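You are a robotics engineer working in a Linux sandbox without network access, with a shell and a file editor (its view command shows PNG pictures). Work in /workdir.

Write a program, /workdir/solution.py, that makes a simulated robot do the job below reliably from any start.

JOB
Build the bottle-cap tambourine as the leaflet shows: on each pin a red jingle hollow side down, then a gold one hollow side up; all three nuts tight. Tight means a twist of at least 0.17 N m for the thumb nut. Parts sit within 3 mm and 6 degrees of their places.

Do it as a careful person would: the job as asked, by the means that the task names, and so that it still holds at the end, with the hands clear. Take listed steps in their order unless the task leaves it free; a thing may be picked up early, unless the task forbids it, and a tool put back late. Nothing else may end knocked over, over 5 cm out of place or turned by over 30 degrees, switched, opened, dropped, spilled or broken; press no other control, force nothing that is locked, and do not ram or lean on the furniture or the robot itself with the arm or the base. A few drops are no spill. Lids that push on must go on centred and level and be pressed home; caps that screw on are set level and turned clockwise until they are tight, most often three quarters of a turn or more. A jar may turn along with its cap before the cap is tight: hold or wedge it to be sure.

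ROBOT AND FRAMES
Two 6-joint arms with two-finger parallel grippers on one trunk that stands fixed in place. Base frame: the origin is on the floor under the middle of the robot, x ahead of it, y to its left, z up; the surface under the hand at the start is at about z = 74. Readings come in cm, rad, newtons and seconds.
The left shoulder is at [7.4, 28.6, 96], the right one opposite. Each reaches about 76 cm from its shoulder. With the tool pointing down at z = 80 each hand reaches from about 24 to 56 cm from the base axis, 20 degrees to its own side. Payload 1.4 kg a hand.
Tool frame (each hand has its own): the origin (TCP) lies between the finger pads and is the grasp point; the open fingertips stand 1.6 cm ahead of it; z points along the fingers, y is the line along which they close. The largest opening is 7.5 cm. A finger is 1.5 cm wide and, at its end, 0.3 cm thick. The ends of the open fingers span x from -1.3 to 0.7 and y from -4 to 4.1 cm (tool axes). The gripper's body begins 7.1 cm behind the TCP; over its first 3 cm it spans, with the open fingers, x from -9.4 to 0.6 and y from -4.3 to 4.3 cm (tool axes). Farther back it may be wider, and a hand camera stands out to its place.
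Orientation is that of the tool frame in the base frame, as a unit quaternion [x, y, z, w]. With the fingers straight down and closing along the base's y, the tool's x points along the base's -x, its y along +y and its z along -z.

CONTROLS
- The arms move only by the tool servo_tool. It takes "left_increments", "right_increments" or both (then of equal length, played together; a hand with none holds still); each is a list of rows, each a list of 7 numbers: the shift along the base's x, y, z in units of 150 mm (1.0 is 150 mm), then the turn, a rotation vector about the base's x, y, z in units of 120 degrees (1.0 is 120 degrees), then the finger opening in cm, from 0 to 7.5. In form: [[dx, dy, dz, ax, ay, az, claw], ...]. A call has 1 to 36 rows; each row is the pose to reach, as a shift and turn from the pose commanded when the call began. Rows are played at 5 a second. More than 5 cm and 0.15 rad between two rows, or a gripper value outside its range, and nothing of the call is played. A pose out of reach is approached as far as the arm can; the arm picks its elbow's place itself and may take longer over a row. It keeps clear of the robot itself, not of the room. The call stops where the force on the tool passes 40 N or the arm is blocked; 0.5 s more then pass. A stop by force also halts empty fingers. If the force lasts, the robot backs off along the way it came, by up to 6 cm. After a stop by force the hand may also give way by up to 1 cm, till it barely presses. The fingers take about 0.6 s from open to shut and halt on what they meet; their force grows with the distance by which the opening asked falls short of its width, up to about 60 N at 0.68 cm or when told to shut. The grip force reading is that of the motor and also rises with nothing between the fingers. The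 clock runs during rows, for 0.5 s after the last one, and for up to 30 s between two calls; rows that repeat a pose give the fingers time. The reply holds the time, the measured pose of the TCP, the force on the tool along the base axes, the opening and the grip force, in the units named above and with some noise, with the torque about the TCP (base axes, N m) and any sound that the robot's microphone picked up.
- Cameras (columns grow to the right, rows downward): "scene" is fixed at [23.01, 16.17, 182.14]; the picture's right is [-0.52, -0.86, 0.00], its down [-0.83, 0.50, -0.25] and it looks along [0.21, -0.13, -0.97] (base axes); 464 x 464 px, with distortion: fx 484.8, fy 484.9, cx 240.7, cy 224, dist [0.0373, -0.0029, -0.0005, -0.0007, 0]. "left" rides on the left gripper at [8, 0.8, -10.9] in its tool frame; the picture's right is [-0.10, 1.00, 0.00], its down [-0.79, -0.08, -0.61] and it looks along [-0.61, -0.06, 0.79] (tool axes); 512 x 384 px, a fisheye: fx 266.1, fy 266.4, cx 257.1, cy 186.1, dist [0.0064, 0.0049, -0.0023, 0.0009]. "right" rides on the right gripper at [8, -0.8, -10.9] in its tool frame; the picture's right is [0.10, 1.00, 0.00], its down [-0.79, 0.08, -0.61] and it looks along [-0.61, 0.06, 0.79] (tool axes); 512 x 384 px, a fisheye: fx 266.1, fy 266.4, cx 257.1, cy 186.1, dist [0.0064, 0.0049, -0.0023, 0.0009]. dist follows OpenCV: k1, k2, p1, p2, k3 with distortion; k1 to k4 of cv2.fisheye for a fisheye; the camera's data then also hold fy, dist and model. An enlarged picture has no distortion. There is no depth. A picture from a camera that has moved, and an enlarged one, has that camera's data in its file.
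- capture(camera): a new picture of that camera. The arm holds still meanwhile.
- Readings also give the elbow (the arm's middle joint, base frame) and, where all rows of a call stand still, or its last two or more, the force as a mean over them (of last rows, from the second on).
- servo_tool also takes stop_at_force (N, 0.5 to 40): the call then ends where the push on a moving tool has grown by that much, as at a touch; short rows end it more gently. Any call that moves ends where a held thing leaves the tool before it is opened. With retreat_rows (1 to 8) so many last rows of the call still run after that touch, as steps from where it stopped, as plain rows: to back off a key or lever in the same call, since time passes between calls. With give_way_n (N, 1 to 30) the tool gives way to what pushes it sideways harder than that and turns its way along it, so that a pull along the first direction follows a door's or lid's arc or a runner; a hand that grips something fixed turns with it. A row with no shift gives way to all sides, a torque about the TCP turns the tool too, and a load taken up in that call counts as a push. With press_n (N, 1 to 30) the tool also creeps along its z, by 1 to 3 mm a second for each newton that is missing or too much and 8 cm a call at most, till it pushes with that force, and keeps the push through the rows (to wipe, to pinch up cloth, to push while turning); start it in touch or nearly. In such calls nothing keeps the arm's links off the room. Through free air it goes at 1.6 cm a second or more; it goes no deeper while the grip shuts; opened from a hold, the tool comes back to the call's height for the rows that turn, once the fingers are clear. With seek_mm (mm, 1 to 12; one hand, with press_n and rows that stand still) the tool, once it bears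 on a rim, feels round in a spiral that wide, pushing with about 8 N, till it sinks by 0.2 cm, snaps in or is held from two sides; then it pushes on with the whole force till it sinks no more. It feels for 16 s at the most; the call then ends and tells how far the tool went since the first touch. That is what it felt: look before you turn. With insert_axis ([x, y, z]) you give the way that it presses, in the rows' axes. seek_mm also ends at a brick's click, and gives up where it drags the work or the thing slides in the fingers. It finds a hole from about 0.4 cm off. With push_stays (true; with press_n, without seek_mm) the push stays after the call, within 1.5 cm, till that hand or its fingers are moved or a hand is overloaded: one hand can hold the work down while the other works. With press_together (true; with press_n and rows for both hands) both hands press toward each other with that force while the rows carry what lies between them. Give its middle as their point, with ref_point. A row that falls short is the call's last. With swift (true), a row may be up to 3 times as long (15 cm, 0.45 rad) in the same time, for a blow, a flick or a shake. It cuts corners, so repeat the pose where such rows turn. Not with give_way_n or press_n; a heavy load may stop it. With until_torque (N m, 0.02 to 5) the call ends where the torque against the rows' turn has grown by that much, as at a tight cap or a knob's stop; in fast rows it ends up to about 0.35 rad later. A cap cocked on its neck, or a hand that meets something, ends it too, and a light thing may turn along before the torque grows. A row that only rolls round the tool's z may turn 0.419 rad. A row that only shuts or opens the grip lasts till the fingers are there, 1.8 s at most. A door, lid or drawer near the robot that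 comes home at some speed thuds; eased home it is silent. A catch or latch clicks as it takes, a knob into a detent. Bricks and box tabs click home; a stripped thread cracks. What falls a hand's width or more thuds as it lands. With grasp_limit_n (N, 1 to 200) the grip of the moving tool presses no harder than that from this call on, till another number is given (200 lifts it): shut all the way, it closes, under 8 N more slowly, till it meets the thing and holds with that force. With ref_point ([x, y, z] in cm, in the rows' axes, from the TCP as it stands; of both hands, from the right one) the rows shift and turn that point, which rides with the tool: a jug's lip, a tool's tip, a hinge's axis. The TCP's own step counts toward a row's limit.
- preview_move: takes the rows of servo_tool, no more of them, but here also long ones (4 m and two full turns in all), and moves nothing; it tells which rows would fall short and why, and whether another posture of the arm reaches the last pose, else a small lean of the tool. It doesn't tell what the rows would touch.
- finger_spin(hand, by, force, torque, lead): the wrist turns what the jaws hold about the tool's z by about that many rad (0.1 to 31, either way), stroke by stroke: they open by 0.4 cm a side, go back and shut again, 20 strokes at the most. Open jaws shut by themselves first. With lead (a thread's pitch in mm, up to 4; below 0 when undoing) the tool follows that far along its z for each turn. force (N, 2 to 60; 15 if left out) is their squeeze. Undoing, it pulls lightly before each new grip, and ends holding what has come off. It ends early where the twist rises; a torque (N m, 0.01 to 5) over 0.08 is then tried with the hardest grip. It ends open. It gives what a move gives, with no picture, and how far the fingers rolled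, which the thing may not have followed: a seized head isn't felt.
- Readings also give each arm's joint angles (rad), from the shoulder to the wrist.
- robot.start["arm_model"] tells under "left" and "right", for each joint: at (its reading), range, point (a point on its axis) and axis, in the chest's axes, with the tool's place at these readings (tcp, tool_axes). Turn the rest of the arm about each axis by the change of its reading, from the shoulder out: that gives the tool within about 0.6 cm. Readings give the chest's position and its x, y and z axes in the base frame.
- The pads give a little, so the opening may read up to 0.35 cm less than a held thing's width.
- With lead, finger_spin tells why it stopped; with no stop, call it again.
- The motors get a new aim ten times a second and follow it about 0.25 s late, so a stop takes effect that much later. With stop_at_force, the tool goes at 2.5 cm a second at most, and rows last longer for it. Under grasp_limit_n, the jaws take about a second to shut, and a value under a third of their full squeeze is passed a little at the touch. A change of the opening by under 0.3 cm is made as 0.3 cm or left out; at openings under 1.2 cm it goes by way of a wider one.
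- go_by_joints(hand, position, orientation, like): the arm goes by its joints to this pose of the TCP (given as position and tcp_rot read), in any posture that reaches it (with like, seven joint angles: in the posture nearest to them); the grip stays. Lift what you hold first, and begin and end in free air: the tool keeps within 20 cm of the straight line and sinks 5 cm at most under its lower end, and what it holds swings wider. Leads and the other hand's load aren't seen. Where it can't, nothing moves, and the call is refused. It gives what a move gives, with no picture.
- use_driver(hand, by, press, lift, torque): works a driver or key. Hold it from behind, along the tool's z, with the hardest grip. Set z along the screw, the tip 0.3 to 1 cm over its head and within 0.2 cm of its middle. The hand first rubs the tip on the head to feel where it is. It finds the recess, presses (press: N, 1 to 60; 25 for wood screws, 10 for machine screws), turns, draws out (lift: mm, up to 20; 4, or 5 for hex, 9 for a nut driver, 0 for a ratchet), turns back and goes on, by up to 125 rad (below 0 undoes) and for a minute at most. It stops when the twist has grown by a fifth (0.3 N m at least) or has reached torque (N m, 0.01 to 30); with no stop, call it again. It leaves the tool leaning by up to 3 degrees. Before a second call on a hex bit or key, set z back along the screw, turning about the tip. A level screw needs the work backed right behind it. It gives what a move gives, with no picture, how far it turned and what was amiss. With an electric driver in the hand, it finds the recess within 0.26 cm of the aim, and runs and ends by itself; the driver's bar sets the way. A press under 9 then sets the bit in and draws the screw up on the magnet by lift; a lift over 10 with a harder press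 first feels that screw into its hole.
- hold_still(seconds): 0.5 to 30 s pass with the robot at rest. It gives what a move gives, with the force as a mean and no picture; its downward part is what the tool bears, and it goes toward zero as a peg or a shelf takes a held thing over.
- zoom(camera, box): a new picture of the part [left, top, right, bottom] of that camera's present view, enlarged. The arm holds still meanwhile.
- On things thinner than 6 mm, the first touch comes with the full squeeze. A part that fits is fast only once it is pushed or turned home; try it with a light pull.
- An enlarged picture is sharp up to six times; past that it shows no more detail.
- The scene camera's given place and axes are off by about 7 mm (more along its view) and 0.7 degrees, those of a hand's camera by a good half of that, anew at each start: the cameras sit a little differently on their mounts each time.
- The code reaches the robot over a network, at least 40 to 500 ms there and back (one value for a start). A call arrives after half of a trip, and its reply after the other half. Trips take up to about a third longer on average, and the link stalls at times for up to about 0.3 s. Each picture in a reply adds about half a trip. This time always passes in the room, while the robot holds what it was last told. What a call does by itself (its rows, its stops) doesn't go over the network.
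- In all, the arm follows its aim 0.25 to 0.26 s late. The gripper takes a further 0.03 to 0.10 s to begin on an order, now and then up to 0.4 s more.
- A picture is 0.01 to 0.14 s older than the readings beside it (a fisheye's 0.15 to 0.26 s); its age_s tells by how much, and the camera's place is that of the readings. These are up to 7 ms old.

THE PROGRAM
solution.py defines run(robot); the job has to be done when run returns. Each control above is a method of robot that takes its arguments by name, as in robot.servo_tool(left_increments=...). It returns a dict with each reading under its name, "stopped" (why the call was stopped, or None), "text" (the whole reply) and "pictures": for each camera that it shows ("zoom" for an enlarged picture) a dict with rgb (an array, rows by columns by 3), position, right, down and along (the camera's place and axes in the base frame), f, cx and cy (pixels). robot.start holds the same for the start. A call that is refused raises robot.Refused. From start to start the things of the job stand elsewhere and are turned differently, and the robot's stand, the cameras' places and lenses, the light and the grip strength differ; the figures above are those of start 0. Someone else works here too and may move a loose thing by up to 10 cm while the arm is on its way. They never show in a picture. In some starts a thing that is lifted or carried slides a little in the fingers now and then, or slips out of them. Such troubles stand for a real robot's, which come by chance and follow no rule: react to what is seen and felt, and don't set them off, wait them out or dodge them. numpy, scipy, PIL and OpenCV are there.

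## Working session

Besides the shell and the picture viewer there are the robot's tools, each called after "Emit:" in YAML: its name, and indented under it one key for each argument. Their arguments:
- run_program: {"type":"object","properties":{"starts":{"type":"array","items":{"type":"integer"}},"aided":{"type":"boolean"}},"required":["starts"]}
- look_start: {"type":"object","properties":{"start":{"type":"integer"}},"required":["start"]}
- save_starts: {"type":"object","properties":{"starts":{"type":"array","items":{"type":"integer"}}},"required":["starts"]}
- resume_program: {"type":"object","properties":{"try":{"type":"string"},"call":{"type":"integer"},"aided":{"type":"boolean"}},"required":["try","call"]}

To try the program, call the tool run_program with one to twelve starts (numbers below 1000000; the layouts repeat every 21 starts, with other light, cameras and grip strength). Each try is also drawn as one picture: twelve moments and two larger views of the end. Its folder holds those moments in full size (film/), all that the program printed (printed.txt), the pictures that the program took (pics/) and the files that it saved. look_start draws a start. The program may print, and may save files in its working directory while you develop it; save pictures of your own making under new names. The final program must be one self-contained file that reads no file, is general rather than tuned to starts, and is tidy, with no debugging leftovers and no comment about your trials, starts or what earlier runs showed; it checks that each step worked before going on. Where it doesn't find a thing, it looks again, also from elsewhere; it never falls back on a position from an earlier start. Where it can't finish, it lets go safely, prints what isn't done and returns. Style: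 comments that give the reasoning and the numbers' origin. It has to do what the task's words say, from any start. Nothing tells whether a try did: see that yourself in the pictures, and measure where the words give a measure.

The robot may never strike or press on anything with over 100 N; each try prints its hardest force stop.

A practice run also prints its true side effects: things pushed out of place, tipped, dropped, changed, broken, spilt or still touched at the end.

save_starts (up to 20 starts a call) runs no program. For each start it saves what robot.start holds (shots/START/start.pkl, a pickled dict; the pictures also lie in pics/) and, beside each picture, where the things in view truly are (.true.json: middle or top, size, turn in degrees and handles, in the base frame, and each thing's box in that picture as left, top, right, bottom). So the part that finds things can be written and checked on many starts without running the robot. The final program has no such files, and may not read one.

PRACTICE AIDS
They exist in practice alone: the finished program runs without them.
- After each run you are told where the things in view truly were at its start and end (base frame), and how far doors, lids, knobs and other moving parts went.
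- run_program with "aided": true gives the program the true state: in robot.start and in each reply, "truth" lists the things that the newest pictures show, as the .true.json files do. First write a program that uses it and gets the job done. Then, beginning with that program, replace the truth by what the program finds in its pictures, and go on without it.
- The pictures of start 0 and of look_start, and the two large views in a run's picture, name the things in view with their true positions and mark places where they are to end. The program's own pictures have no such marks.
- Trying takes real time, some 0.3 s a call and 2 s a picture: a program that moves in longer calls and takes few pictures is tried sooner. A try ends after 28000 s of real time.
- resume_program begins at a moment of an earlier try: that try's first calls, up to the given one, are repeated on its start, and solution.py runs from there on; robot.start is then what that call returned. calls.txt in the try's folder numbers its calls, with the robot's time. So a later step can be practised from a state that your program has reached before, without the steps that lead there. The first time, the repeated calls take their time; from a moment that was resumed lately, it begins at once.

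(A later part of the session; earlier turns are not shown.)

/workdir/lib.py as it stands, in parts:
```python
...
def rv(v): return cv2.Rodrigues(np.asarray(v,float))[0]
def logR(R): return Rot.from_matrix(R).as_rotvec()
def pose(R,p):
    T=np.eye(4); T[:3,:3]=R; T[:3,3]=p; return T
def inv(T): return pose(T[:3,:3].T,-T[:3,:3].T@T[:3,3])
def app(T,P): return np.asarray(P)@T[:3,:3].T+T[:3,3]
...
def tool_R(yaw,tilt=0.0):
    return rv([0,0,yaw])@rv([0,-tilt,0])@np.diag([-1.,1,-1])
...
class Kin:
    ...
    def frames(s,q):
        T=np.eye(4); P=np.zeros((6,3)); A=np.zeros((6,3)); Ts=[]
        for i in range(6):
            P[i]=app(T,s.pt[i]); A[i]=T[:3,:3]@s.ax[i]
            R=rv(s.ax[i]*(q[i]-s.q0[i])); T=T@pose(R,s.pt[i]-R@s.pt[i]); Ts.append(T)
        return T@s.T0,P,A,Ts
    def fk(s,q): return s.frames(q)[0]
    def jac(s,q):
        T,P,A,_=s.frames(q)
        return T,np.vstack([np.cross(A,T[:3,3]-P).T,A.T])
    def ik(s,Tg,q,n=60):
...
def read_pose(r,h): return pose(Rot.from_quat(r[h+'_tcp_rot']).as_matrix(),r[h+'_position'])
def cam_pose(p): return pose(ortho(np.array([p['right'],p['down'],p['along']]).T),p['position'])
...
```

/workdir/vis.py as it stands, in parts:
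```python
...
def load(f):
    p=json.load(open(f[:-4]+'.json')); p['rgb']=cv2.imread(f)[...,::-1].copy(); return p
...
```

```bash
cd /workdir; cat > tmp/t3.py <<'EOF'
import sys; sys.path.insert(0,'/workdir')
from vis import *
from scipy.optimize import least_squares
np.set_printoptions(precision=2,suppress=True,linewidth=220)
def nominalX(s,h):
    p=json.load(open(f'shots/7/pics/000_{h}.json')); st=pickle.load(open('shots/7/start.pkl','rb'))
    return inv(Kin(st,h).T0)@cam_pose(p)
def err(A,B): return np.r_[A[:3,3]-B[:3,3],logR(A[:3,:3]@B[:3,:3].T)]
def grav(K,q):
    T,P,A,Ts=K.frames(q)
    ms=[(1.47,(P[1]+P[2])/2,1),(0.98,(P[2]+P[3])/2,2),(0.47,(P[3]+P[4])/2,3),(0.4,(P[4]+P[5])/2,4),(0.7,app(T,[-4.2,0,-8.5]),5),(0.1,app(T,[6,0,-11]),5)]
    return np.array([sum(np.dot(A[j],np.cross(c-P[j],[0,0,-9.81*m]))/100 for m,c,l in ms if l>=j) for j in range(6)])
for st in (7,8,17):
  d=pickle.load(open(f'tmp/fit{st}.pkl','rb')); hp=d['hoop']
  log=pickle.load(open(f'runs/005_start{st}/log.pkl','rb'))['log']
  Hw=pose(rv([0,0,np.radians(hp['yaw']-45)]),[*hp['centre'][:2],74.9])
  for h in ('right','left'):
    K=Kin(d['start'],h); X=nominalX(None,h)
    rs=[r for r in d['res'] if r['h']==h]
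    traj=[K.q0]; k=0; qc=K.q0; dead=np.array([.007,.014,.011,.008,.003,.006])
    for e in log:
        if e['h']!=h: continue
        if e['kind']=='move':
            for T in e['Ts']:
                qc,_=K.ik(T,qc); traj.append(np.clip(traj[-1],qc-dead,qc+dead))
            n0=len(traj)-len(e['Ts'])
            if len(e['Ts'])<6: del traj[n0:]
            else: del traj[-4:]
        elif e['cam']!='scene':
            r=rs[k]; k+=1; r['qq'],_=K.ik(r['Tc']@inv(X),r['q']); r['true']=Hw@inv(r['M'])@inv(X); traj.append(r['qq']); r['i']=len(traj)-1; r['g']=grav(K,r['qq'])
    traj=np.array(traj); rs=[r for r in rs if r['n']>190]
    def play(b):
        o=[traj[0]]
        for q in traj[1:]: o.append(np.clip(o[-1],q-b,q+b))
        return np.array(o)-traj
    def model(x,r,pl):
        return K.fk(r['qq']+x[:6]+pl[r['i']]+x[21:27]*r['g'])@X@pose(rv(x[9:12]),x[6:9])@inv(X)
    def f(x):
        pl=play(np.abs(x[15:21]))
        G=pose(rv([0,0,x[14]]),[x[12],x[13],0]); G=Hw@G@inv(Hw)
        return np.r_[np.concatenate([err(G@r['true'],model(x,r,pl))*[1,1,1,20,20,20] for r in rs]),x[:6]*.3,x[6:9]*.1,x[9:12]*5,x[12:14]*1,x[14]*10,x[21:27]*2]
    x0=np.zeros(27); x0[15:21]=0.003
    s=least_squares(f,x0,loss='soft_l1',f_scale=0.1); x=s.x
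    e=f(x)[:len(rs)*6].reshape(-1,6)/[1,1,1,20,20,20]
    print(st,h,len(rs),'off deg',np.degrees(x[:6]),'cam',x[6:9],np.degrees(x[9:12]),'rms',e[:,:3].std(0),np.degrees(e[:,3:].std(0)))
    print('    play',np.degrees(np.abs(x[15:21])),'compl deg/Nm',np.degrees(x[21:27]),'g',np.mean([r['g'] for r in rs],0),np.std([r['g'] for r in rs],0))
EOF
time python3 tmp/t3.py
```

```text
7 right 38 off deg [-1.56  1.29 -0.41  4.02  0.17  0.89] cam [ 0.27 -0.1  -0.02] [ 0.25 -0.19 -0.23] rms [0.05 0.04 0.07] [0.13 0.1  0.11]
    play [0.2  0.1  0.   0.02 0.06 0.07] compl deg/Nm [ 0.    0.01 -0.16  0.84  1.14 -0.03] g [ 0.   10.85  5.42  0.29  0.01 -0.  ] [0.   0.76 0.18 0.18 0.05 0.  ]
7 left 39 off deg [-0.8   3.04 -1.9   2.03 -0.58 -2.9 ] cam [0.01 0.02 0.02] [-0.09  0.68 -1.2 ] rms [0.06 0.06 0.07] [0.11 0.14 0.09]
    play [0.19 0.06 0.   0.03 0.1  0.08] compl deg/Nm [-0.   -0.09 -0.01  0.48  0.8  -0.01] g [ 0.   11.75  5.57  0.32  0.    0.  ] [0.   1.05 0.17 0.21 0.04 0.  ]
8 right 39 off deg [-0.64  0.65 -1.07  1.    0.02  4.11] cam [0.18 0.06 0.33] [-0.12 -0.01 -0.05] rms [0.06 0.04 0.06] [0.09 0.09 0.12]
    play [0.15 0.07 0.02 0.06 0.1  0.09] compl deg/Nm [ 0.   -0.01  0.16  0.23  1.08  0.06] g [ 0.   12.09  5.62  0.36 -0.   -0.  ] [0.   1.07 0.18 0.18 0.04 0.  ]
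8 left 39 off deg [-1.01  0.    1.4   0.1  -1.16  0.74] cam [ 0.06  0.4  -0.18] [0.02 0.2  0.13] rms [0.05 0.05 0.06] [0.1  0.09 0.11]
    play [0.15 0.01 0.   0.06 0.16 0.1 ] compl deg/Nm [-0.    0.01 -0.23  0.57  0.38 -0.04] g [ 0.   10.03  5.28  0.22 -0.01  0.  ] [0.   0.81 0.16 0.14 0.05 0.  ]
17 right 34 off deg [-0.96 -1.46  4.   -0.77 -1.91  3.46] cam [0.07 0.3  0.36] [-0.12 -0.09 -0.09] rms [0.08 0.07 0.07] [0.13 0.09 0.19]
    play [0.08 0.07 0.07 0.07 0.12 0.06] compl deg/Nm [-0.    0.08 -0.53  0.93 -0.92 -0.07] g [ 0.   11.82  5.52  0.24 -0.01 -0.  ] [0.   0.82 0.14 0.14 0.04 0.  ]
17 left 39 off deg [-1.55  0.8  -0.88  1.85 -2.02 -2.28] cam [ 0.1   0.16 -0.29] [-0.36 -0.15 -0.14] rms [0.04 0.04 0.04] [0.09 0.11 0.08]
    play [0.18 0.06 0.01 0.08 0.11 0.08] compl deg/Nm [-0.   -0.03  0.07  0.52  0.91 -0.02] g [ 0.   10.59  5.43  0.27 -0.01 -0.  ] [0.   1.33 0.15 0.18 0.04 0.  ]
real	0m45.915s
user	0m44.133s
sys	0m0.356s
```

```bash
cd /workdir; cat > tmp/t4.py <<'EOF'
import sys; sys.path.insert(0,'/workdir')
from vis import *
np.set_printoptions(precision=1,suppress=True,linewidth=220)
for st in (7,8,17):
  d=pickle.load(open(f'runs/005_start{st}/log.pkl','rb'))
  for h in ('right','left'):
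    K=Kin(d['start'],h); qc=K.q0; rows=[]
    for e in d['log']:
        if e['h']!=h or e['kind']!='move': continue
        q0=qc; qs=[]
        for T in e['Ts']: qc,_=K.ik(T,qc); qs.append(qc)
        q,_=K.ik(read_pose(e['r'],h),qc)
        if len(qs)>6: rows.append((qc-q,qs[-1]-qs[-6]))
    lag=np.array([r[0] for r in rows])*1000; dq=np.array([r[1] for r in rows])*1000
    print(st,h,' '.join(f"j{j+1} +{np.median(lag[dq[:,j]>35,j]):.1f}({lag[dq[:,j]>35,j].std():.1f}) {np.median(lag[dq[:,j]<-35,j]):.1f}({lag[dq[:,j]<-35,j].std():.1f}) |" for j in range(6)))
s=d['start']; K=Kin(s,'right')
def reach(Rf,z=75.6):
    best=0; q=np.array([0,.8,1,1,1.57,0])
    for r in np.arange(40,78,0.5):
        q2,e=K.ik(pose(Rf,[6+r,-30,z]),q,200)
        if e<2e-2 and q2[2]>0.25: best=r; q=q2
    return best,q
for tilt in (0,10,20,25,30,35,45,50):
    print('tilt',tilt,[reach(tool_R(np.radians(y),np.radians(tilt)))[0] for y in (0,30,60,90)], 'side',reach(rv([0,-np.radians(tilt),0])@tool_R(np.pi/2,0))[0])
for tilt in (-20,-40,-60):
    print('tilt',tilt,[reach(tool_R(np.radians(y),np.radians(tilt)))[0] for y in (90,100,110,120)])
for r in (14,18,22,26):
    print(r,[np.round(K.ik(pose(tool_R(0,np.radians(t)),[6+r,-30,76]),[0,.2,2,1,1.57,0],200)[1],2) for t in (-20,0,10,20,30)])
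EOF
python3 tmp/t4.py 2>&1 | grep -v -i warn
```

```text
7 right j1 +4.2(3.1) -4.7(1.6) | j2 +21.4(6.6) -28.2(3.9) | j3 +16.9(4.6) -18.0(12.6) | j4 +9.6(10.3) -14.1(4.7) | j5 +12.2(0.9) -11.2(1.8) | j6 +10.6(4.3) -10.6(1.7) |
7 left j1 +2.9(3.1) -4.7(4.0) | j2 +15.8(5.7) -22.2(2.8) | j3 +11.8(4.3) -10.7(12.9) | j4 +5.9(7.9) -11.1(4.8) | j5 +8.2(3.1) -12.1(1.3) | j6 +10.5(2.8) -12.0(4.1) |
8 right j1 +6.1(2.8) -3.6(9.5) | j2 +21.7(2.9) -22.6(1.2) | j3 +5.3(3.0) -19.5(10.1) | j4 +15.0(3.8) -19.7(0.0) | j5 +13.8(0.9) -11.9(0.6) | j6 +14.5(4.0) -11.3(9.2) |
8 left j1 +0.3(2.5) -1.5(2.6) | j2 +19.4(4.6) -23.2(3.1) | j3 +13.1(3.0) -14.6(4.1) | j4 +8.3(3.4) -9.1(3.8) | j5 +11.3(5.3) -11.0(1.6) | j6 +9.3(3.5) -8.9(3.1) |
17 right j1 +25.3(7.2) 33.4(37.6) | j2 +165.4(27.7) 72.1(49.6) | j3 +-173.8(87.8) -282.8(61.1) | j4 +61.4(76.7) 43.0(43.0) | j5 +51.4(0.0) 12.2(14.5) | j6 +78.9(13.1) 59.6(43.6) |
17 left j1 +4.4(1.8) -5.6(1.9) | j2 +19.6(13.8) -22.5(5.3) | j3 +15.4(4.2) -17.5(22.8) | j4 +8.3(9.1) -13.9(4.1) | j5 +10.3(2.8) -12.3(1.8) | j6 +9.6(2.1) -15.8(5.3) |
tilt 0 [np.float64(49.0), np.float64(49.5), np.float64(51.0), np.float64(53.0)] side 53.0
tilt 10 [np.float64(53.0), np.float64(53.0), np.float64(53.0), np.float64(53.0)] side 57.5
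tilt 20 [np.float64(57.5), np.float64(57.0), np.float64(55.0), np.float64(53.0)] side 61.5
tilt 25 [np.float64(59.5), np.float64(58.5), np.float64(56.0), np.float64(53.0)] side 63.5
tilt 30 [np.float64(61.5), np.float64(60.5), np.float64(57.0), np.float64(52.5)] side 65.0
tilt 35 [np.float64(63.5), np.float64(62.0), np.float64(58.0), np.float64(52.5)] side 67.0
tilt 45 [np.float64(67.5), np.float64(65.5), np.float64(60.0), np.float64(51.5)] side 70.0
tilt 50 [np.float64(69.0), np.float64(67.0), np.float64(60.5), np.float64(50.5)] side 71.5
tilt -20 [np.float64(52.0), np.float64(54.0), np.float64(56.5), np.float64(58.5)]
tilt -40 [np.float64(49.5), np.float64(53.5), np.float64(57.0), np.float64(60.5)]
tilt -60 [np.float64(45.5), np.float64(51.0), np.float64(56.5), np.float64(61.5)]
14 [np.float64(0.0), np.float64(0.0), np.float64(0.0), np.float64(0.0), np.float64(5.66)]
18 [np.float64(0.0), np.float64(0.0), np.float64(0.0), np.float64(0.0), np.float64(0.24)]
22 [np.float64(0.0), np.float64(0.0), np.float64(0.0), np.float64(0.0), np.float64(0.0)]
26 [np.float64(0.0), np.float64(0.0), np.float64(0.0), np.float64(0.0), np.float64(0.0)]
```

```bash
cd /workdir; python3 - <<'EOF'
from vis import *
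np.set_printoptions(precision=2,suppress=True,linewidth=220)
d=pickle.load(open(f'runs/005_start17/log.pkl','rb'))
n=0
for e in d['log']:
    if e['kind']!='move' or e['h']!='right': continue
    r=e['r']; n+=1
    if n<9: print(len(e['Ts']),e['Ts'][-1][:3,3],r['right_position'],r['stopped'],r['right_joint angles'],r['right_force'],[l for l in r['text'].split('\n') if not l.startswith(('left_','right_','t:','chest','right joints'))], r['left_position'])
keys=set()
for st in (7,8,17):
  for e in pickle.load(open(f'runs/005_start{st}/log.pkl','rb'))['log']:
    if e['kind']=='move':
        keys|=set(e['r'].keys())
        if e['r']['stopped']: print(st,e['r']['stopped'])
print(keys)
EOF
```

```text
9 [ 28. -40.  96.] [28.13, -40.13, 95.81] None [-0.391, 0.068, 0.0, 1.843, 1.241, 1.58, -0.18] [3.4, -0.5, 0.0] [] [27.62, 39.76, 95.87]
17 [46.59  1.96 94.  ] [45.41, -0.68, 94.86] None [0.686, 0.918, 0.0, 0.602, 1.501, 1.953, 1.337] [-10.2, -9.4, -3.8] ['right hand out of reach, approached as far as the arm can: row 15 (row 15: joint 4 at its end (1 is at the shoulder); short by 0.5 cm and 0.0 rad)'] [27.65, 39.81, 95.89]
6 [46.59  1.96 86.14] [45.13, -0.92, 86.39] None [0.688, 0.895, 0.0, 0.983, 1.187, 1.962, 1.351] [4.6, 4.4, 2.9] [] [27.67, 39.81, 95.9]
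7 [35.85  5.43 87.23] [34.53, 2.18, 86.37] None [0.834, 0.696, 0.0, 1.325, 1.129, 1.801, 1.489] [6.4, 8.4, 1.4] [] [27.68, 39.82, 95.91]
11 [34.89  5.78 85.31] [33.52, 2.74, 85.85] None [0.81, 0.829, 0.0, 1.141, 1.171, 1.559, 0.579] [-9.1, -8.9, -1.3] [] [27.7, 39.84, 95.92]
7 [43.58 -2.38 84.44] [42.32, -5.32, 85.03] None [0.576, 0.946, 0.0, 0.96, 1.246, 1.555, 0.152] [-12.4, -7.8, -1.2] [] [27.73, 39.85, 95.94]
6 [37.86  0.14 86.75] [36.39, -2.92, 86.14] None [0.702, 0.717, 0.0, 1.316, 1.066, 1.569, 0.236] [7.5, 5.7, 0.5] [] [27.74, 39.85, 95.95]
6 [40.82  6.35 84.58] [39.01, 2.92, 85.16] None [0.771, 0.853, 0.0, 1.107, 1.014, 1.6, 0.237] [-6.6, -7.0, -0.2] [] [27.75, 39.86, 95.95]
{'t', 'right hand out of reach, approached as far as the arm can', 'chest axes', 'left_torque', 'stopped', 'right_grip_force', 'left_mean force', 'truth', 'right_elbow', 'left_elbow', 'left_grip_force', 'right_position', 'right_force', 'chest position', 'left_force', 'right_width', 'left_position', 'right_tcp_rot', 'left_tcp_rot', 'right_joint angles', "right joints allow a turn about the tool's z of", 'text', 'left_width', 'right_torque', 'right_mean force', "left joints allow a turn about the tool's z of", 'left_joint angles'}
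```

```bash
cd /workdir; df -h /workdir | tail -1; cat > tmp/t5.py <<'EOF'
import sys; sys.path.insert(0,'/workdir')
from vis import *
np.set_printoptions(precision=3,suppress=True,linewidth=220)
for st,hs in ((7,('right','left')),(8,('right','left')),(17,('left',))):
  d=pickle.load(open(f'runs/005_start{st}/log.pkl','rb'))
  for h in hs:
    K=Kin(d['start'],h); qc=K.q0; L=[]; Tq=[]; Tm=[]
    for e in d['log']:
        if e['h']!=h or e['kind']!='move': continue
        for T in e['Ts']: qc,_=K.ik(T,qc)
        r=e['r']; q,_=K.ik(read_pose(r,h),qc); J=K.jac(q)[1]; J[:3]/=100
        L.append(qc-q); Tq.append(-J.T@np.r_[r[h+'_force'],r[h+'_torque']])
    L=np.array(L); Tq=np.array(Tq); o=[]
    for j in range(6):
        A=np.c_[Tq[:,j],np.ones(len(L))]; x=np.linalg.lstsq(A,L[:,j],rcond=None)[0]
        o.append(f'kp {1/x[0]:.0f} b {x[1]*1e3:.1f} rms {1e3*(L[:,j]-A@x).std():.1f}')
    print(st,h,' | '.join(o))
print(K.pt,K.ax,K.T0)
EOF
python3 tmp/t5.py
```

```text
/dev/vda        252G  1.8G   80G   3% /
7 right kp 83 b -0.6 rms 4.0 | kp -99 b -7.3 rms 18.6 | kp 167 b 0.4 rms 8.5 | kp -299 b -1.6 rms 11.1 | kp 97 b 1.6 rms 9.1 | kp 39 b -3.2 rms 8.0
7 left kp 111 b -0.6 rms 3.9 | kp -96 b -2.3 rms 16.1 | kp 216 b -1.3 rms 11.1 | kp -306 b -0.3 rms 8.2 | kp 62 b -4.0 rms 7.1 | kp 51 b 2.0 rms 8.5
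8 right kp 105 b -0.2 rms 5.4 | kp -102 b -4.2 rms 17.1 | kp 259 b -5.8 rms 11.8 | kp -289 b 0.8 rms 10.6 | kp 49 b 3.3 rms 8.9 | kp 46 b -1.8 rms 10.0
8 left kp 93 b 0.4 rms 2.8 | kp -106 b -7.6 rms 14.6 | kp 170 b -1.5 rms 7.5 | kp -345 b -0.2 rms 9.2 | kp 40 b -1.6 rms 8.5 | kp 54 b 1.1 rms 8.3
17 left kp 107 b -0.7 rms 3.8 | kp -72 b -6.2 rms 13.6 | kp 164 b -4.2 rms 11.7 | kp -288 b 0.7 rms 8.4 | kp 138 b -1.5 rms 9.1 | kp 50 b 0.9 rms 8.7
[[  6.    30.    91.91]
 [  7.7   28.95  96.  ]
 [ 14.2   24.97 121.28]
 [ 35.65  11.8  119.58]
 [ 39.03   9.72 112.19]
 [ 35.69  11.81 108.65]] [[ 0.     0.    -1.   ]
 [ 0.523  0.852  0.   ]
 [ 0.523  0.852  0.   ]
 [ 0.523  0.852  0.   ]
 [ 0.852 -0.523  0.003]
 [-0.007 -0.006  1.   ]] [[-1.     0.005  0.007 31.38 ]
 [ 0.005  1.     0.006 11.91 ]
 [-0.007  0.006 -1.    95.52 ]
 [ 0.     0.     0.     1.   ]]
```

```bash
cd /workdir; mkdir -p src; cat > src/10_base.py <<'EOF'
import cv2
import numpy as np
from scipy import ndimage
from scipy.optimize import least_squares, nnls
from scipy.spatial.transform import Rotation

TABLE = 74.0
UP = np.array([0.0, 0.0, 1.0])


class Trouble(Exception):
    """A step that could not be done."""


# ---------------------------------------------------------------- geometry

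def turn(vector):
    return cv2.Rodrigues(np.asarray(vector, float))[0]


def turn_of(R):
    return Rotation.from_matrix(R).as_rotvec()


def pose(R, p):
    T = np.eye(4)
    T[:3, :3], T[:3, 3] = R, p
    return T


def flat_pose(p, yaw=0.0):
    return pose(turn([0, 0, yaw]), p)


def shifted(T, by):
    return pose(T[:3, :3], T[:3, 3] + by)


def inverse(T):
    return pose(T[:3, :3].T, -T[:3, :3].T @ T[:3, 3])


def apply(T, points):
    return np.asarray(points, float) @ T[:3, :3].T + T[:3, 3]


def squared_up(R):
    u, _, vt = np.linalg.svd(R)
    return u @ vt


def gap(A, B):
    """Shift and turn that lead from pose B to pose A."""
    return np.r_[A[:3, 3] - B[:3, 3], turn_of(A[:3, :3] @ B[:3, :3].T)]


def between(A, B, share):
    d = gap(B, A) * share
    return pose(turn(d[3:]) @ A[:3, :3], A[:3, 3] + d[:3])


def yaw_of(T):
    return np.arctan2(T[1, 0], T[0, 0])


def heading(angle):
    return np.array([np.cos(angle), np.sin(angle), 0.0])


def wrapped(angle, period=2 * np.pi):
    return (angle + period / 2) % period - period / 2


def apart(a, b):
    """Distance on the table."""
    return np.hypot(a[0] - b[0], a[1] - b[1])


def hand_axes(yaw, lean=0.0):
    """Fingers down, closing level; the hand camera looks toward yaw and the fingertips lean that way."""
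    return turn([0, 0, yaw]) @ turn([0, -lean, 0]) @ np.diag([-1.0, 1.0, -1.0])


def camera_pose(picture):
    axes = np.array([picture["right"], picture["down"], picture["along"]], float).T
    return pose(squared_up(axes), picture["position"])

EOF
cat > src/30_arm.py <<'EOF'

# ---------------------------------------------------------------- arms

JOINTS = [0, 1, 3, 4, 5, 6]     # the third entry of the readings is no joint
# Every exact move ends with the joints turning this way, so friction and backlash always sit on the
# same side. Joints 2 to 4 turn as they do when the hand sinks; 1 and 5 push the fingertips to
# opposite sides, as do 3 and 4, so a small correction in any direction needs no reversal.
FORWARD = np.array([1.0, 1.0, 1.0, -1.0, 1.0, 1.0])
RUN_UP = np.array([0.016, 0.022, 0.020, 0.016, 0.016, 0.016])   # rad; twice the backlash and more
FRICTION = np.array([0.004, 0.021, 0.015, 0.011, 0.011, 0.011])  # rad that a joint trails; refined on the way


class Arm:
    """One arm. All poses taken and given are true ones: the readings with the calibration applied."""

    def __init__(self, robot, name):
        start = robot.start
        model = start["arm_model"][name]
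        chest = np.array(start["chest axes"]).T
        origin = np.array(start["chest position"])
        self.robot, self.name = robot, name
        self.side = 1 if name == "left" else -1
        self.q0 = np.array(model["at"])[JOINTS]
        self.limits = np.array(model["range"])[JOINTS].T
        self.points = np.array(model["point"])[JOINTS] @ chest.T + origin
        self.axes = np.array(model["axis"])[JOINTS] @ chest.T
        self.axes /= np.linalg.norm(self.axes, axis=1)[:, None]
        self.tool0 = pose(squared_up(chest @ np.array(model["tool_axes"]).T), chest @ model["tcp"] + origin)
        self.base = self.points[0]
        self.given_mount = inverse(self.tool0) @ camera_pose(start["pictures"][name])
        self.mount = self.given_mount.copy()
        self.errors = np.zeros(10)
        self.forward = FORWARD * [1, 1, 1, 1, -self.side, 1]
        self.trail = FRICTION.copy()
        self.sense = np.zeros(6)
        self.q = self.q0.copy()
        self.command = self.tool0.copy()
        self.opening = 7.5
        self.take(start)

    # -- kinematics

    def chain(self, q):
        """Tool pose and Jacobian at joint angles q."""
        R, p = np.eye(3), np.zeros(3)
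        points, axes = np.zeros((6, 3)), np.zeros((6, 3))
        for i in range(6):
            points[i], axes[i] = R @ self.points[i] + p, R @ self.axes[i]
            R = R @ turn(self.axes[i] * (q[i] - self.q0[i]))
            p = points[i] - R @ self.points[i]
        T = pose(R, p) @ self.tool0
        return T, np.vstack([np.cross(axes, T[:3, 3] - points).T, axes.T])

    def solve(self, T, q):
        """Joint angles for a tool pose, and by how much they miss it (cm; 1 rad counts as 20)."""
        weights = np.array([1, 1, 1, 20, 20, 20.0])
        for _ in range(50):
            at, J = self.chain(q)
            miss = gap(T, at) * weights
            if np.abs(miss).max() < 3e-4:
                break
            J = J * weights[:, None]
            step = np.linalg.solve(J.T @ J + 0.02 * np.eye(6), J.T @ miss)
            q = np.clip(q + step * min(1, 0.3 / np.abs(step).max()), *self.limits)
        return q, np.abs(miss).max()

    def misreading(self, q, errors=None):
        """True minus read joint angles: an offset each, and sag in step with the weight's lever."""
        e = self.errors if errors is None else errors
        upper, fore, wrist = np.sin(q[1]), np.sin(q[1] + q[2]), np.sin(q[1] + q[2] + q[3])
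        return e[:6] + [0, e[6] * upper, e[7] * fore, e[8] * wrist, e[9] * np.cos(q[4]), 0]

    def pose_at(self, q, errors=None):
        return self.chain(q + self.misreading(q, errors))[0]

    def joints_for(self, T, near=None):
        """Read joint angles that put the tool truly at T; None where the arm has no room to work there."""
        if near is None:
            out = T[:3, 3] - self.base
            near = np.array([-self.side * np.arctan2(out[1], out[0]), 0.6, 1.4, 1.0, 1.57, 0.0])
        true, miss = self.solve(T, near)
        q = true - self.misreading(true)
        q = true - self.misreading(q)
        # The margins leave room for run-up and friction lead; the elbow must not lock straight.
        roomy = np.all(q > self.limits[0] + [0.05, 0.05, 0.25, 0.05, 0.05, 0.05]) and np.all(q < self.limits[1] - 0.05)
        return q if miss < 0.02 and roomy else None

    def reaches(self, *poses):
        return all(self.joints_for(T) is not None for T in poses)

    def bearing(self, point):
        return np.arctan2(point[1] - self.base[1], point[0] - self.base[0])

    @property
    def pose(self):
        return self.pose_at(self.q)

    # -- motion

    def take(self, reply):
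        """Keep the readings; the pose is read more finely than the joints, so they come from it."""
        self.reply = reply
        n = self.name
        self.width = reply[n + "_width"]
        self.read = pose(Rotation.from_quat(reply[n + "_tcp_rot"]).as_matrix(), reply[n + "_position"])
        self.q = self.solve(self.read, np.array(reply[n + "_joint angles"])[JOINTS])[0]

    def send(self, aims, **options):
        """Play commanded poses, cut into rows and calls that servo_tool accepts."""
        poses, last = [], self.command
        for T in aims:
            d = gap(T, last)
            parts = int(max(np.linalg.norm(d[:3]) / 4.8, np.linalg.norm(d[3:]) / 0.145)) + 1
            poses += [between(last, T, (k + 1) / parts) for k in range(parts)]
            last = T
        for first in range(0, len(poses), 36):
            batch = poses[first:first + 36]
            scale = [15.0] * 3 + [np.radians(120)] * 3
            rows = [[*map(float, gap(T, self.command) / scale), float(self.opening)] for T in batch]
            reply = self.robot.servo_tool(**{self.name + "_increments": rows}, **options)
            self.take(reply)
            self.command = batch[-1]
            if reply["stopped"] or "out of reach" in reply["text"]:
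                self.command, self.sense = self.read, np.zeros(6)
                return False
        return True

    def follow(self, path, rest=0):
        """Run through joint angles, each joint's command leading by what its friction makes it trail."""
        aims, last = [], self.q
        for q in path:
            moving = np.abs(q - last) > 0.0015
            self.sense = np.where(moving, np.sign(q - last), self.sense)
            last = np.where(moving, q, last)
            aims.append(self.chain(q + self.sense * self.trail)[0])
        return self.send(aims + aims[-1:] * rest)

    def path_through(self, poses, pace):
        """Joint angles along straight lines, at pace cm a row, eased at both ends."""
        corners = [self.pose, *poses]
        lengths = [max(np.linalg.norm(d[:3]), 30 * np.linalg.norm(d[3:]), 1e-3)
                   for d in (gap(b, a) for a, b in zip(corners, corners[1:]))]
        marks = np.r_[0, np.cumsum(lengths)]
        rows = int(np.ceil(marks[-1] / pace * 1.2)) + 1
        s = np.arange(1, rows + 1) / rows
        path, q = [], self.q
        for at in marks[-1] * (0.4 * s + 0.6 * s * s * (3 - 2 * s)):
            leg = min(np.searchsorted(marks, at) - 1, len(lengths) - 1)
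            T = between(corners[leg], corners[leg + 1], (at - marks[leg]) / lengths[leg])
            true = self.solve(T, q + self.misreading(q))[0]
            q = true - self.misreading(true - self.misreading(q))
            q = np.clip(q, self.limits[0] + [0.03, 0.03, 0.2, 0.03, 0.03, 0.03], self.limits[1] - 0.03)
            path.append(q)
        return path

    def move(self, *poses, pace=3.5):
        return self.follow(self.path_through(poses, pace))

    def arrive(self, *poses, pace=3.5):
        """Move through poses and come to the last one exactly: every joint ends turning forward."""
        goal = self.joints_for(poses[-1])
        if goal is None:
            raise Trouble("the %s arm cannot reach %s" % (self.name, np.round(poses[-1][:3, 3], 1)))
        behind = goal - self.forward * RUN_UP
        path = self.path_through([*poses[:-1], self.pose_at(behind)], pace)
        path += [behind] + [behind + (goal - behind) * s for s in (0.35, 0.7, 0.9, 1.0)]
        if not self.follow(path, rest=1):
            return False
        self.trail = self.trail + np.clip((goal - self.q) * self.forward, -0.01, 0.01) * 0.7
        return True

    def nudge(self, T, stiff=2.0):
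        """Correct toward a close pose with forward joint steps only; stiff (cm a rad) weighs the orientation."""
        weights = np.array([1, 1, 0.5, stiff, stiff, stiff])
        J = self.chain(self.q + self.misreading(self.q))[1] * self.forward
        steps, left = nnls(np.vstack([J * weights[:, None], 0.3 * np.eye(6)]), np.r_[gap(T, self.pose) * weights, np.zeros(6)])
        if left > 0.05 or np.any(self.sense != self.forward):
            return self.arrive(T)
        held = self.solve(self.command, self.q)[0]
        aim = np.where(steps > 2e-4, self.q + self.forward * (steps + self.trail), held)
        return self.send([self.chain(held + (aim - held) * s)[0] for s in (0.6, 1.0, 1.0)])

    def fingers(self, opening, rows=1, **options):
        self.opening = opening
        return self.send([self.command] * rows, **options)

EOF
cat > tape.py <<'EOF'
"""Development only: record the calls of a try, and replay them to rebuild the program's state."""
import pickle, cv2, numpy as np, time, os
def pack(r):
    r=dict(r); ps={}
    for k,p in r.get('pictures',{}).items():
        p=dict(p); p['rgb']=cv2.imencode('.png',p['rgb'],[cv2.IMWRITE_PNG_COMPRESSION,1])[1].tobytes(); ps[k]=p
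    r['pictures']=ps; return r
def unpack(r):
    r=dict(r); ps={}
    for k,p in r.get('pictures',{}).items():
        p=dict(p); p['rgb']=cv2.imdecode(np.frombuffer(p['rgb'],np.uint8),1); ps[k]=p
    r['pictures']=ps; return r
def read(path):
    out=[]
    with open(path,'rb') as f:
        while True:
            try: out.append(pickle.load(f))
            except Exception: return out
class End(BaseException): pass
class Tape:
    def __init__(s,robot,old=None,n=0,out='tape.pkl'):
        s.robot=robot; s.Refused=robot.Refused if robot else type('Refused',(Exception,),{})
        s.old=read(old) if old else None; s.n=(n or len(s.old)-1) if old else 0; s.i=0
        s.f=open(out,'wb') if robot else None
        s.start=unpack(s.old[0][2]) if old else robot.start
        s.put(('start',{},pack(s.start))); s.warned=0; s.t=0
    def put(s,e):
        if s.f: pickle.dump(e,s.f); s.f.flush()
    def __getattr__(s,name):
        if name.startswith('_'): raise AttributeError(name)
        def call(**kw):
            s.i+=1
            if s.i<=s.n:
                e=s.old[s.i]
                if e[0]!=name: print('TAPE MISMATCH',s.i,e[0],name); raise End()
                s.put(e)
                if isinstance(e[2],str): raise s.Refused(e[2])
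                r=unpack(e[2])
            else:
                if not s.robot: raise End()
                try: r=getattr(s.robot,name)(**kw)
                except s.Refused as x:
                    s.put((name,kw,str(x))); raise
                s.put((name,kw,pack(r)))
            s.t=r.get('t',s.t)
            return r
        return call
EOF
cat > build.sh <<'EOF'
#!/bin/bash
cd /workdir; cat src/*.py > core.py
EOF
chmod +x build.sh; ./build.sh
cat > solution.py <<'EOF'
import sys; sys.path.insert(0,'/workdir')
from core import *
from tape import Tape
np.set_printoptions(precision=2,suppress=True,linewidth=200)
def run(robot):
    robot=Tape(robot)
    R=Arm(robot,'right'); L=Arm(robot,'left')
    for A in (L,R):
        A.arrive(pose(hand_axes(-0.3*A.side),[32,36*A.side,92]))
        robot.zoom(camera=A.name,box=[160,70,352,262])
    rng=np.random.default_rng(0)
    for A in (R,L):
      for k in range(5):
        p=np.array([rng.uniform(30,50),A.side*rng.uniform(5,35),rng.uniform(84,88)])
        T=pose(hand_axes(A.bearing(p)+rng.uniform(-.3,.3),rng.uniform(0.15,.4)),p)
        A.arrive(T); e=gap(T,A.pose); print(A.name,'arrive mm',e[:3]*10,np.degrees(e[3:]),A.trail*1e3,A.reply['t'])
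        A.nudge(T); e=gap(T,A.pose); print('   nudge0',e[:3]*10,np.degrees(e[3:]),A.reply['t'])
        for j in range(2):
            T=shifted(A.pose,[*rng.uniform(-.2,.2,2),-0.05]); A.nudge(T); e=gap(T,A.pose); print('   nudge',e[:3]*10,np.degrees(e[3:]),A.reply['t'])
        T=shifted(A.pose,[0,0,-.8]); A.move(T,pace=0.4); e=gap(T,A.pose); print('   down',e[:3]*10,np.degrees(e[3:]))
        T=shifted(T,[0,0,-1.5]); A.move(T,pace=0.5); e=gap(T,A.pose); print('   down',e[:3]*10,np.degrees(e[3:]))
        T=shifted(T,[0,0,1]); A.move(T,pace=0.5); e=gap(T,A.pose); print('   up',e[:3]*10,np.degrees(e[3:]))
        T=shifted(T,[0,0,3]); A.move(T,pace=1); e=gap(T,A.pose); print('   up',e[:3]*10,np.degrees(e[3:]))
      A.move(pose(hand_axes(-0.3*A.side),[32,36*A.side,94]))
    R.arrive(pose(hand_axes(0),[38,-14,93]))
    L.opening=7.5
    L.arrive(pose(hand_axes(-1.57,0.7),[36,6,90]))
    robot.capture(camera='left'); robot.zoom(camera='left',box=[156,60,356,260])
    R.fingers(0,3); robot.zoom(camera='left',box=[156,60,356,260])
    robot.zoom(camera='scene',box=[130,0,400,270])
    T=pose(hand_axes(0),[38,-20,95])
    r=robot.go_by_joints(hand='right',position=[38,-20,95],orientation=list(Rotation.from_matrix(T[:3,:3]).as_quat())); print(r['text'])
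EOF
```

```text
(no output)
```

Emit:
run_program:
  starts: [8,13]

```text
start 8: the program ran to its end; ended at 162 s after 94 calls; force stops 0; side effects: none; picture: runs/006_start8/film.png
truly, at the start (base frame, cm): pinned hoop middle [42.0, 7.8, 76.6], turned 166.0 degrees; teal hoop middle [50.3, 34.9, 75.9], turned -80.0 degrees; red jingle middle [46.9, -16.9, 76.5], turned -84.0 degrees; gold jingle middle [52.4, -16.3, 77.0], turned -84.0 degrees; red jingle middle [47.4, -22.1, 76.5], turned -61.0 degrees; gold jingle middle [53.0, -21.5, 77.0], turned -61.0 degrees; red jingle middle [48.0, -27.3, 76.5], turned -38.0 degrees; gold jingle middle [53.6, -26.7, 77.0], turned -38.0 degrees; red jingle middle [48.6, -32.4, 76.5], turned -15.0 degrees; gold jingle middle [54.1, -31.8, 77.0], turned -15.0 degrees; red jingle middle [49.1, -37.6, 76.5], turned 8.0 degrees; gold jingle middle [54.7, -37.0, 77.0], turned 8.0 degrees; spacer bead middle [40.7, 51.4, 75.1], turned -64.0 degrees; spacer bead middle [31.0, 35.6, 75.1], turned -162.0 degrees; spacer bead middle [57.9, 6.5, 75.1], turned -142.0 degrees; thumb nut middle [38.0, -26.5, 74.4], turned -45.0 degrees
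truly, at the end (base frame, cm): pinned hoop middle [42.0, 7.8, 76.6], turned 166.0 degrees; teal hoop middle [50.3, 34.9, 75.9], turned -80.0 degrees; red jingle middle [46.9, -16.9, 76.5], turned -84.0 degrees; gold jingle middle [52.4, -16.3, 77.0], turned -84.0 degrees; red jingle middle [47.4, -22.1, 76.5], turned -61.0 degrees; gold jingle middle [53.0, -21.5, 77.0], turned -61.0 degrees; red jingle middle [48.0, -27.3, 76.5], turned -38.0 degrees; gold jingle middle [53.6, -26.7, 77.0], turned -38.0 degrees; red jingle middle [48.6, -32.4, 76.5], turned -15.0 degrees; gold jingle middle [54.1, -31.8, 77.0], turned -15.0 degrees; red jingle middle [49.1, -37.6, 76.5], turned 8.0 degrees; gold jingle middle [54.7, -37.0, 77.0], turned 8.0 degrees; spacer bead middle [40.7, 51.4, 75.1], turned -64.0 degrees; spacer bead middle [31.0, 35.6, 75.1], turned -162.0 degrees; spacer bead middle [57.9, 6.5, 75.1], turned -142.0 degrees; thumb nut middle [38.0, -26.5, 74.4], turned -45.0 degrees
  up [ 2.3 -0.   4.7] [ 0.08 -0.53 -0.08]
   up [ 1.1 -1.6  4.4] [-0.4  -0.48 -0.04]
left arrive mm [-0.18 -0.02 -0.89] [-0.01  0.06  0.04] [ 4.58 22.73  9.89 10.61 12.81  9.39] 93.5
   nudge0 [-0.28  0.28  0.41] [-0.01  0.06  0.04] 94.7
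   nudge [-0.69  0.52  0.8 ] [-0.02 -0.11  0.  ] 95.9
   nudge [ 0.49 -0.14  0.9 ] [-0.05 -0.22  0.  ] 97.1
   down [ 0.3  0.2 -0.1] [-0.02 -0.11  0.  ]
   down [0.3 0.4 0.2] [-0.05 -0.22  0.  ]
   up [ 3.4 -1.4  2.1] [-0.09 -0.45  0.01]
   up [ 1.3 -1.4  2.5] [-0.24 -0.2  -0.38]
left arrive mm [1.17 0.11 1.78] [ 0.08 -0.27 -0.16] [ 4.42 21.36  6.88  8.67 11.54  6.56] 105.8
   nudge0 [ 0.37 -0.29  1.18] [-0.16 -0.06  0.14] 108.0
   nudge [-0.34 -0.48 -0.5 ] [ 0.27  0.03 -0.07] 109.2
   nudge [-1.28  0.21 -1.  ] [ 0.07  0.07 -0.25] 111.4
   down [-0.2  0.5 -1.4] [ 0. -0. -0.]
   down [ 0.5  0.5 -0.6] [ 0. -0. -0.]
   up [ 2.8 -2.1  4.6] [-0.14 -0.92 -0.07]
   up [ 1.3 -2.1  3. ] [-0.56 -0.3  -0.06]
left arrive mm [ 0.58  0.48 -0.  ] [ 0.14 -0.09 -0.15] [ 4.59 19.55  9.19 10.66 11.99  3.66] 121.2
   nudge0 [0.68 0.48 0.7 ] [ 0.15 -0.21 -0.15] 122.4
   nudge [-0.92 -0.7  -0.1 ] [ 0.2  -0.11  0.26] 124.6
   nudge [ 1.04 -0.57  0.3 ] [-0.35 -0.14  0.07] 126.8
   down [-0.7 -0.  -0.7] [-0.01  0.24 -0.  ]
   down [-0.3 -0.  -0.8] [-0.02  0.13  0.11]
   up [3.4 1.  3.6] [ 0.13 -0.56  0.01]
   up [2.5 1.6 2.8] [ 0.47 -0.44  0.07]
left arrive mm [-0.82  0.29 -0.17] [ 0.42  0.16 -0.16] [ 8.24 17.6  11.33 10.48  8.32  8.32] 136.0
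   nudge0 [ 0.98 -0.11  1.93] [ 0.25 -0.15 -0.17] 137.2
   nudge [ 0.44 -0.07  1.  ] [-0.09  0.13 -0.02] 139.4
   nudge [-0.04  0.62 -1.5 ] [-0.04  0.01  0.22] 141.6
   down [ 0.5  0.3 -0.3] [-0.02 -0.24 -0.12]
   down [ 0.5  0.3 -0.2] [-0.19 -0.45 -0.02]
   up [ 2.2 -1.9  2. ] [-0.05 -0.22  0.12]
   up [ 1.3 -0.4  1.8] [-0.08  0.13 -0.13]
t: 161.6
left_position: [35.97, 6.0, 90.06]
left_tcp_rot: [0.665, 0.665, -0.242, 0.24]
left_force: [0.1, 0.7, 2.2]
left_torque: [0.12, 0.01, 0.03]
left_width: 7.49
left_grip_force: 0.1
left_joint angles: [0.508, 0.23, 0.0, 1.953, 0.572, 0.976, -0.942]
left_elbow: [13.01, 26.09, 121.7]
right_position: [38.72, -19.61, 94.45]
right_tcp_rot: [0.017, 1.0, -0.001, 0.005]
right_force: [7.4, 1.2, 2.2]
right_torque: [0.16, -0.08, -0.11]
right_width: 0.0
right_grip_force: 44.3
right_joint angles: [0.271, 0.433, 0.0, 1.435, 1.264, 1.576, 0.307]
right_elbow: [18.6, -26.5, 119.99]
chest position: [0.0, -0.02, 95.99]
chest axes: [[1.0, 0.0, 0.0], [0.0, 1.0, 0.0001], [0.0, -0.0001, 1.0]]

start 13: the program ran to its end; ended at 195 s after 94 calls; force stops 0; side effects: none; picture: runs/006_start13/film.png
truly, at the start (base frame, cm): pinned hoop middle [48.6, 0.6, 76.6], turned -91.0 degrees; teal hoop middle [47.6, 25.9, 75.9], turned -116.0 degrees; red jingle middle [45.4, -15.1, 76.5], turned -94.0 degrees; gold jingle middle [51.0, -15.5, 77.0], turned -94.0 degrees; red jingle middle [45.1, -20.3, 76.5], turned -71.0 degrees; gold jingle middle [50.7, -20.6, 77.0], turned -71.0 degrees; red jingle middle [44.8, -25.5, 76.5], turned -48.0 degrees; gold jingle middle [50.4, -25.8, 77.0], turned -48.0 degrees; red jingle middle [44.4, -30.7, 76.5], turned -25.0 degrees; gold jingle middle [50.0, -31.0, 77.0], turned -25.0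 degrees; red jingle middle [44.1, -35.8, 76.5], turned -2.0 degrees; gold jingle middle [49.7, -36.2, 77.0], turned -2.0 degrees; spacer bead middle [31.4, 32.9, 75.1], turned -91.0 degrees; spacer bead middle [27.6, 40.6, 75.1], turned -84.0 degrees; spacer bead middle [33.6, -3.6, 75.1], turned 38.0 degrees; thumb nut middle [34.5, 9.2, 74.4], turned 88.0 degrees
truly, at the end (base frame, cm): pinned hoop middle [48.6, 0.6, 76.6], turned -91.0 degrees; teal hoop middle [47.6, 25.9, 75.9], turned -116.0 degrees; red jingle middle [45.4, -15.1, 76.5], turned -94.0 degrees; gold jingle middle [51.0, -15.5, 77.0], turned -94.0 degrees; red jingle middle [45.1, -20.3, 76.5], turned -71.0 degrees; gold jingle middle [50.7, -20.6, 77.0], turned -71.0 degrees; red jingle middle [44.8, -25.5, 76.5], turned -48.0 degrees; gold jingle middle [50.4, -25.8, 77.0], turned -48.0 degrees; red jingle middle [44.4, -30.7, 76.5], turned -25.0 degrees; gold jingle middle [50.0, -31.0, 77.0], turned -25.0 degrees; red jingle middle [44.1, -35.8, 76.5], turned -2.0 degrees; gold jingle middle [49.7, -36.2, 77.0], turned -2.0 degrees; spacer bead middle [31.4, 32.9, 75.1], turned -91.0 degrees; spacer bead middle [27.6, 40.6, 75.1], turned -84.0 degrees; spacer bead middle [33.6, -3.6, 75.1], turned 38.0 degrees; thumb nut middle [34.5, 9.2, 74.4], turned 88.0 degrees
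.9] [-0.18 -0.18 -0.01]
   up [ 3.  -0.5  6.2] [-0.21 -0.67 -0.1 ]
   up [ 2.4 -0.1  7.3] [-0.26 -0.77  0.01]
left arrive mm [-0.68 -0.12  0.51] [ 0.05 -0.18  0.15] [ 6.48 15.84 11.95 13.69 12.35 10.25] 113.1
   nudge0 [-0.58 -0.12  0.61] [ 0.05 -0.18  0.15] 114.6
   nudge [-0.49  0.62  0.4 ] [-0.05 -0.22  0.01] 116.2
   nudge [0.09 1.06 0.  ] [0.12 0.09 0.12] 117.7
   down [ 0.2  1.2 -0.4] [-0.  0.  0.]
   down [-0.4 -0.6 -1.5] [ 0.11 -0.01  0.03]
   up [ 3.1 -1.3  4.7] [-0.45 -0.37  0.2 ]
   up [ 0.9 -1.4  4.1] [-0.22 -0.66 -0.35]
left arrive mm [-0.73  0.71 -1.02] [ 0.16  0.43 -0.1 ] [ 5.56 18.91  9.55  8.58 13.49  8.36] 128.3
   nudge0 [-0.53  0.71  0.58] [ 0.11  0.21 -0.2 ] 129.8
   nudge [ 0.46 -0.08  0.3 ] [ 0.07 -0.16 -0.01] 131.4
   nudge [0.02 0.21 0.6 ] [-0.05 -0.08  0.15] 133.9
   down [ 0.7 -0.  -0.9] [ 0.07 -0.14  0.03]
   down [ 1.2 -0.7 -0.4] [-0.19 -0.32 -0.14]
   up [ 1.5 -0.6  5.1] [-0.15 -0.56 -0.11]
   up [ 1.  -0.2  5.8] [-0.12 -0.46 -0.11]
left arrive mm [1.38 0.08 1.  ] [-0.07 -0.44 -0.22] [ 4.54 15.13 10.54 12.25 15.5   6.99] 145.4
   nudge0 [1.28 0.18 1.1 ] [-0.07 -0.44 -0.22] 146.9
   nudge [-0.42  1.1  -1.3 ] [0.21 0.12 0.15] 149.5
   nudge [-0.66 -1.17  0.4 ] [-0.08 -0.   -0.24] 152.1
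   down [ 1.   0.2 -1.3] [-0.  0.  0.]
   down [ 0.8  0.5 -0.7] [0. 0. 0.]
   up [0.8 0.5 3.1] [ 0.1  -0.24  0.13]
   up [0.8 0.1 3.8] [-0.21 -0.36 -0.03]
left arrive mm [-0.22 -1.01 -1.27] [0.23 0.08 0.13] [ 8.74 17.41 13.87 15.02  9.99 10.07] 162.9
   nudge0 [ 0.18 -0.71  0.93] [ 0.23 -0.04  0.02] 164.4
   nudge [0.84 0.03 1.8 ] [-0.26 -0.19 -0.03] 166.9
   nudge [-0.84  1.22 -1.1 ] [-0.    0.11  0.11] 169.5
   down [ 0.6 -0.2  0.6] [-0.02 -0.11  0.  ]
   down [0.7 0.1 0.3] [ 0.09 -0.13  0.02]
   up [ 1.6 -0.9  2.6] [-0.3  -0.43 -0.04]
   up [0.7 0.2 3.4] [-0.09 -0.58 -0.  ]
t: 194.7
left_position: [36.0, 6.09, 89.89]
left_tcp_rot: [0.664, 0.666, -0.24, 0.241]
left_force: [0.6, 2.1, 3.2]
left_torque: [0.17, 0.0, -0.02]
left_width: 7.51
left_grip_force: 0.0
left_joint angles: [0.508, 0.232, 0.0, 1.96, 0.564, 0.979, -0.941]
left_elbow: [13.01, 26.11, 121.72]
right_position: [38.72, -19.55, 94.49]
right_tcp_rot: [0.018, 1.0, -0.001, 0.005]
right_force: [6.7, 0.8, 1.8]
right_torque: [0.18, -0.03, -0.12]
right_width: 0.0
right_grip_force: 41.7
right_joint angles: [0.272, 0.435, 0.0, 1.433, 1.265, 1.574, 0.309]
right_elbow: [18.6, -26.5, 119.98]
chest position: [-0.01, 0.0, 96.01]
chest axes: [[1.0, 0.0, 0.0], [0.0, 1.0, 0.0001], [0.0, -0.0001, 1.0]]
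```

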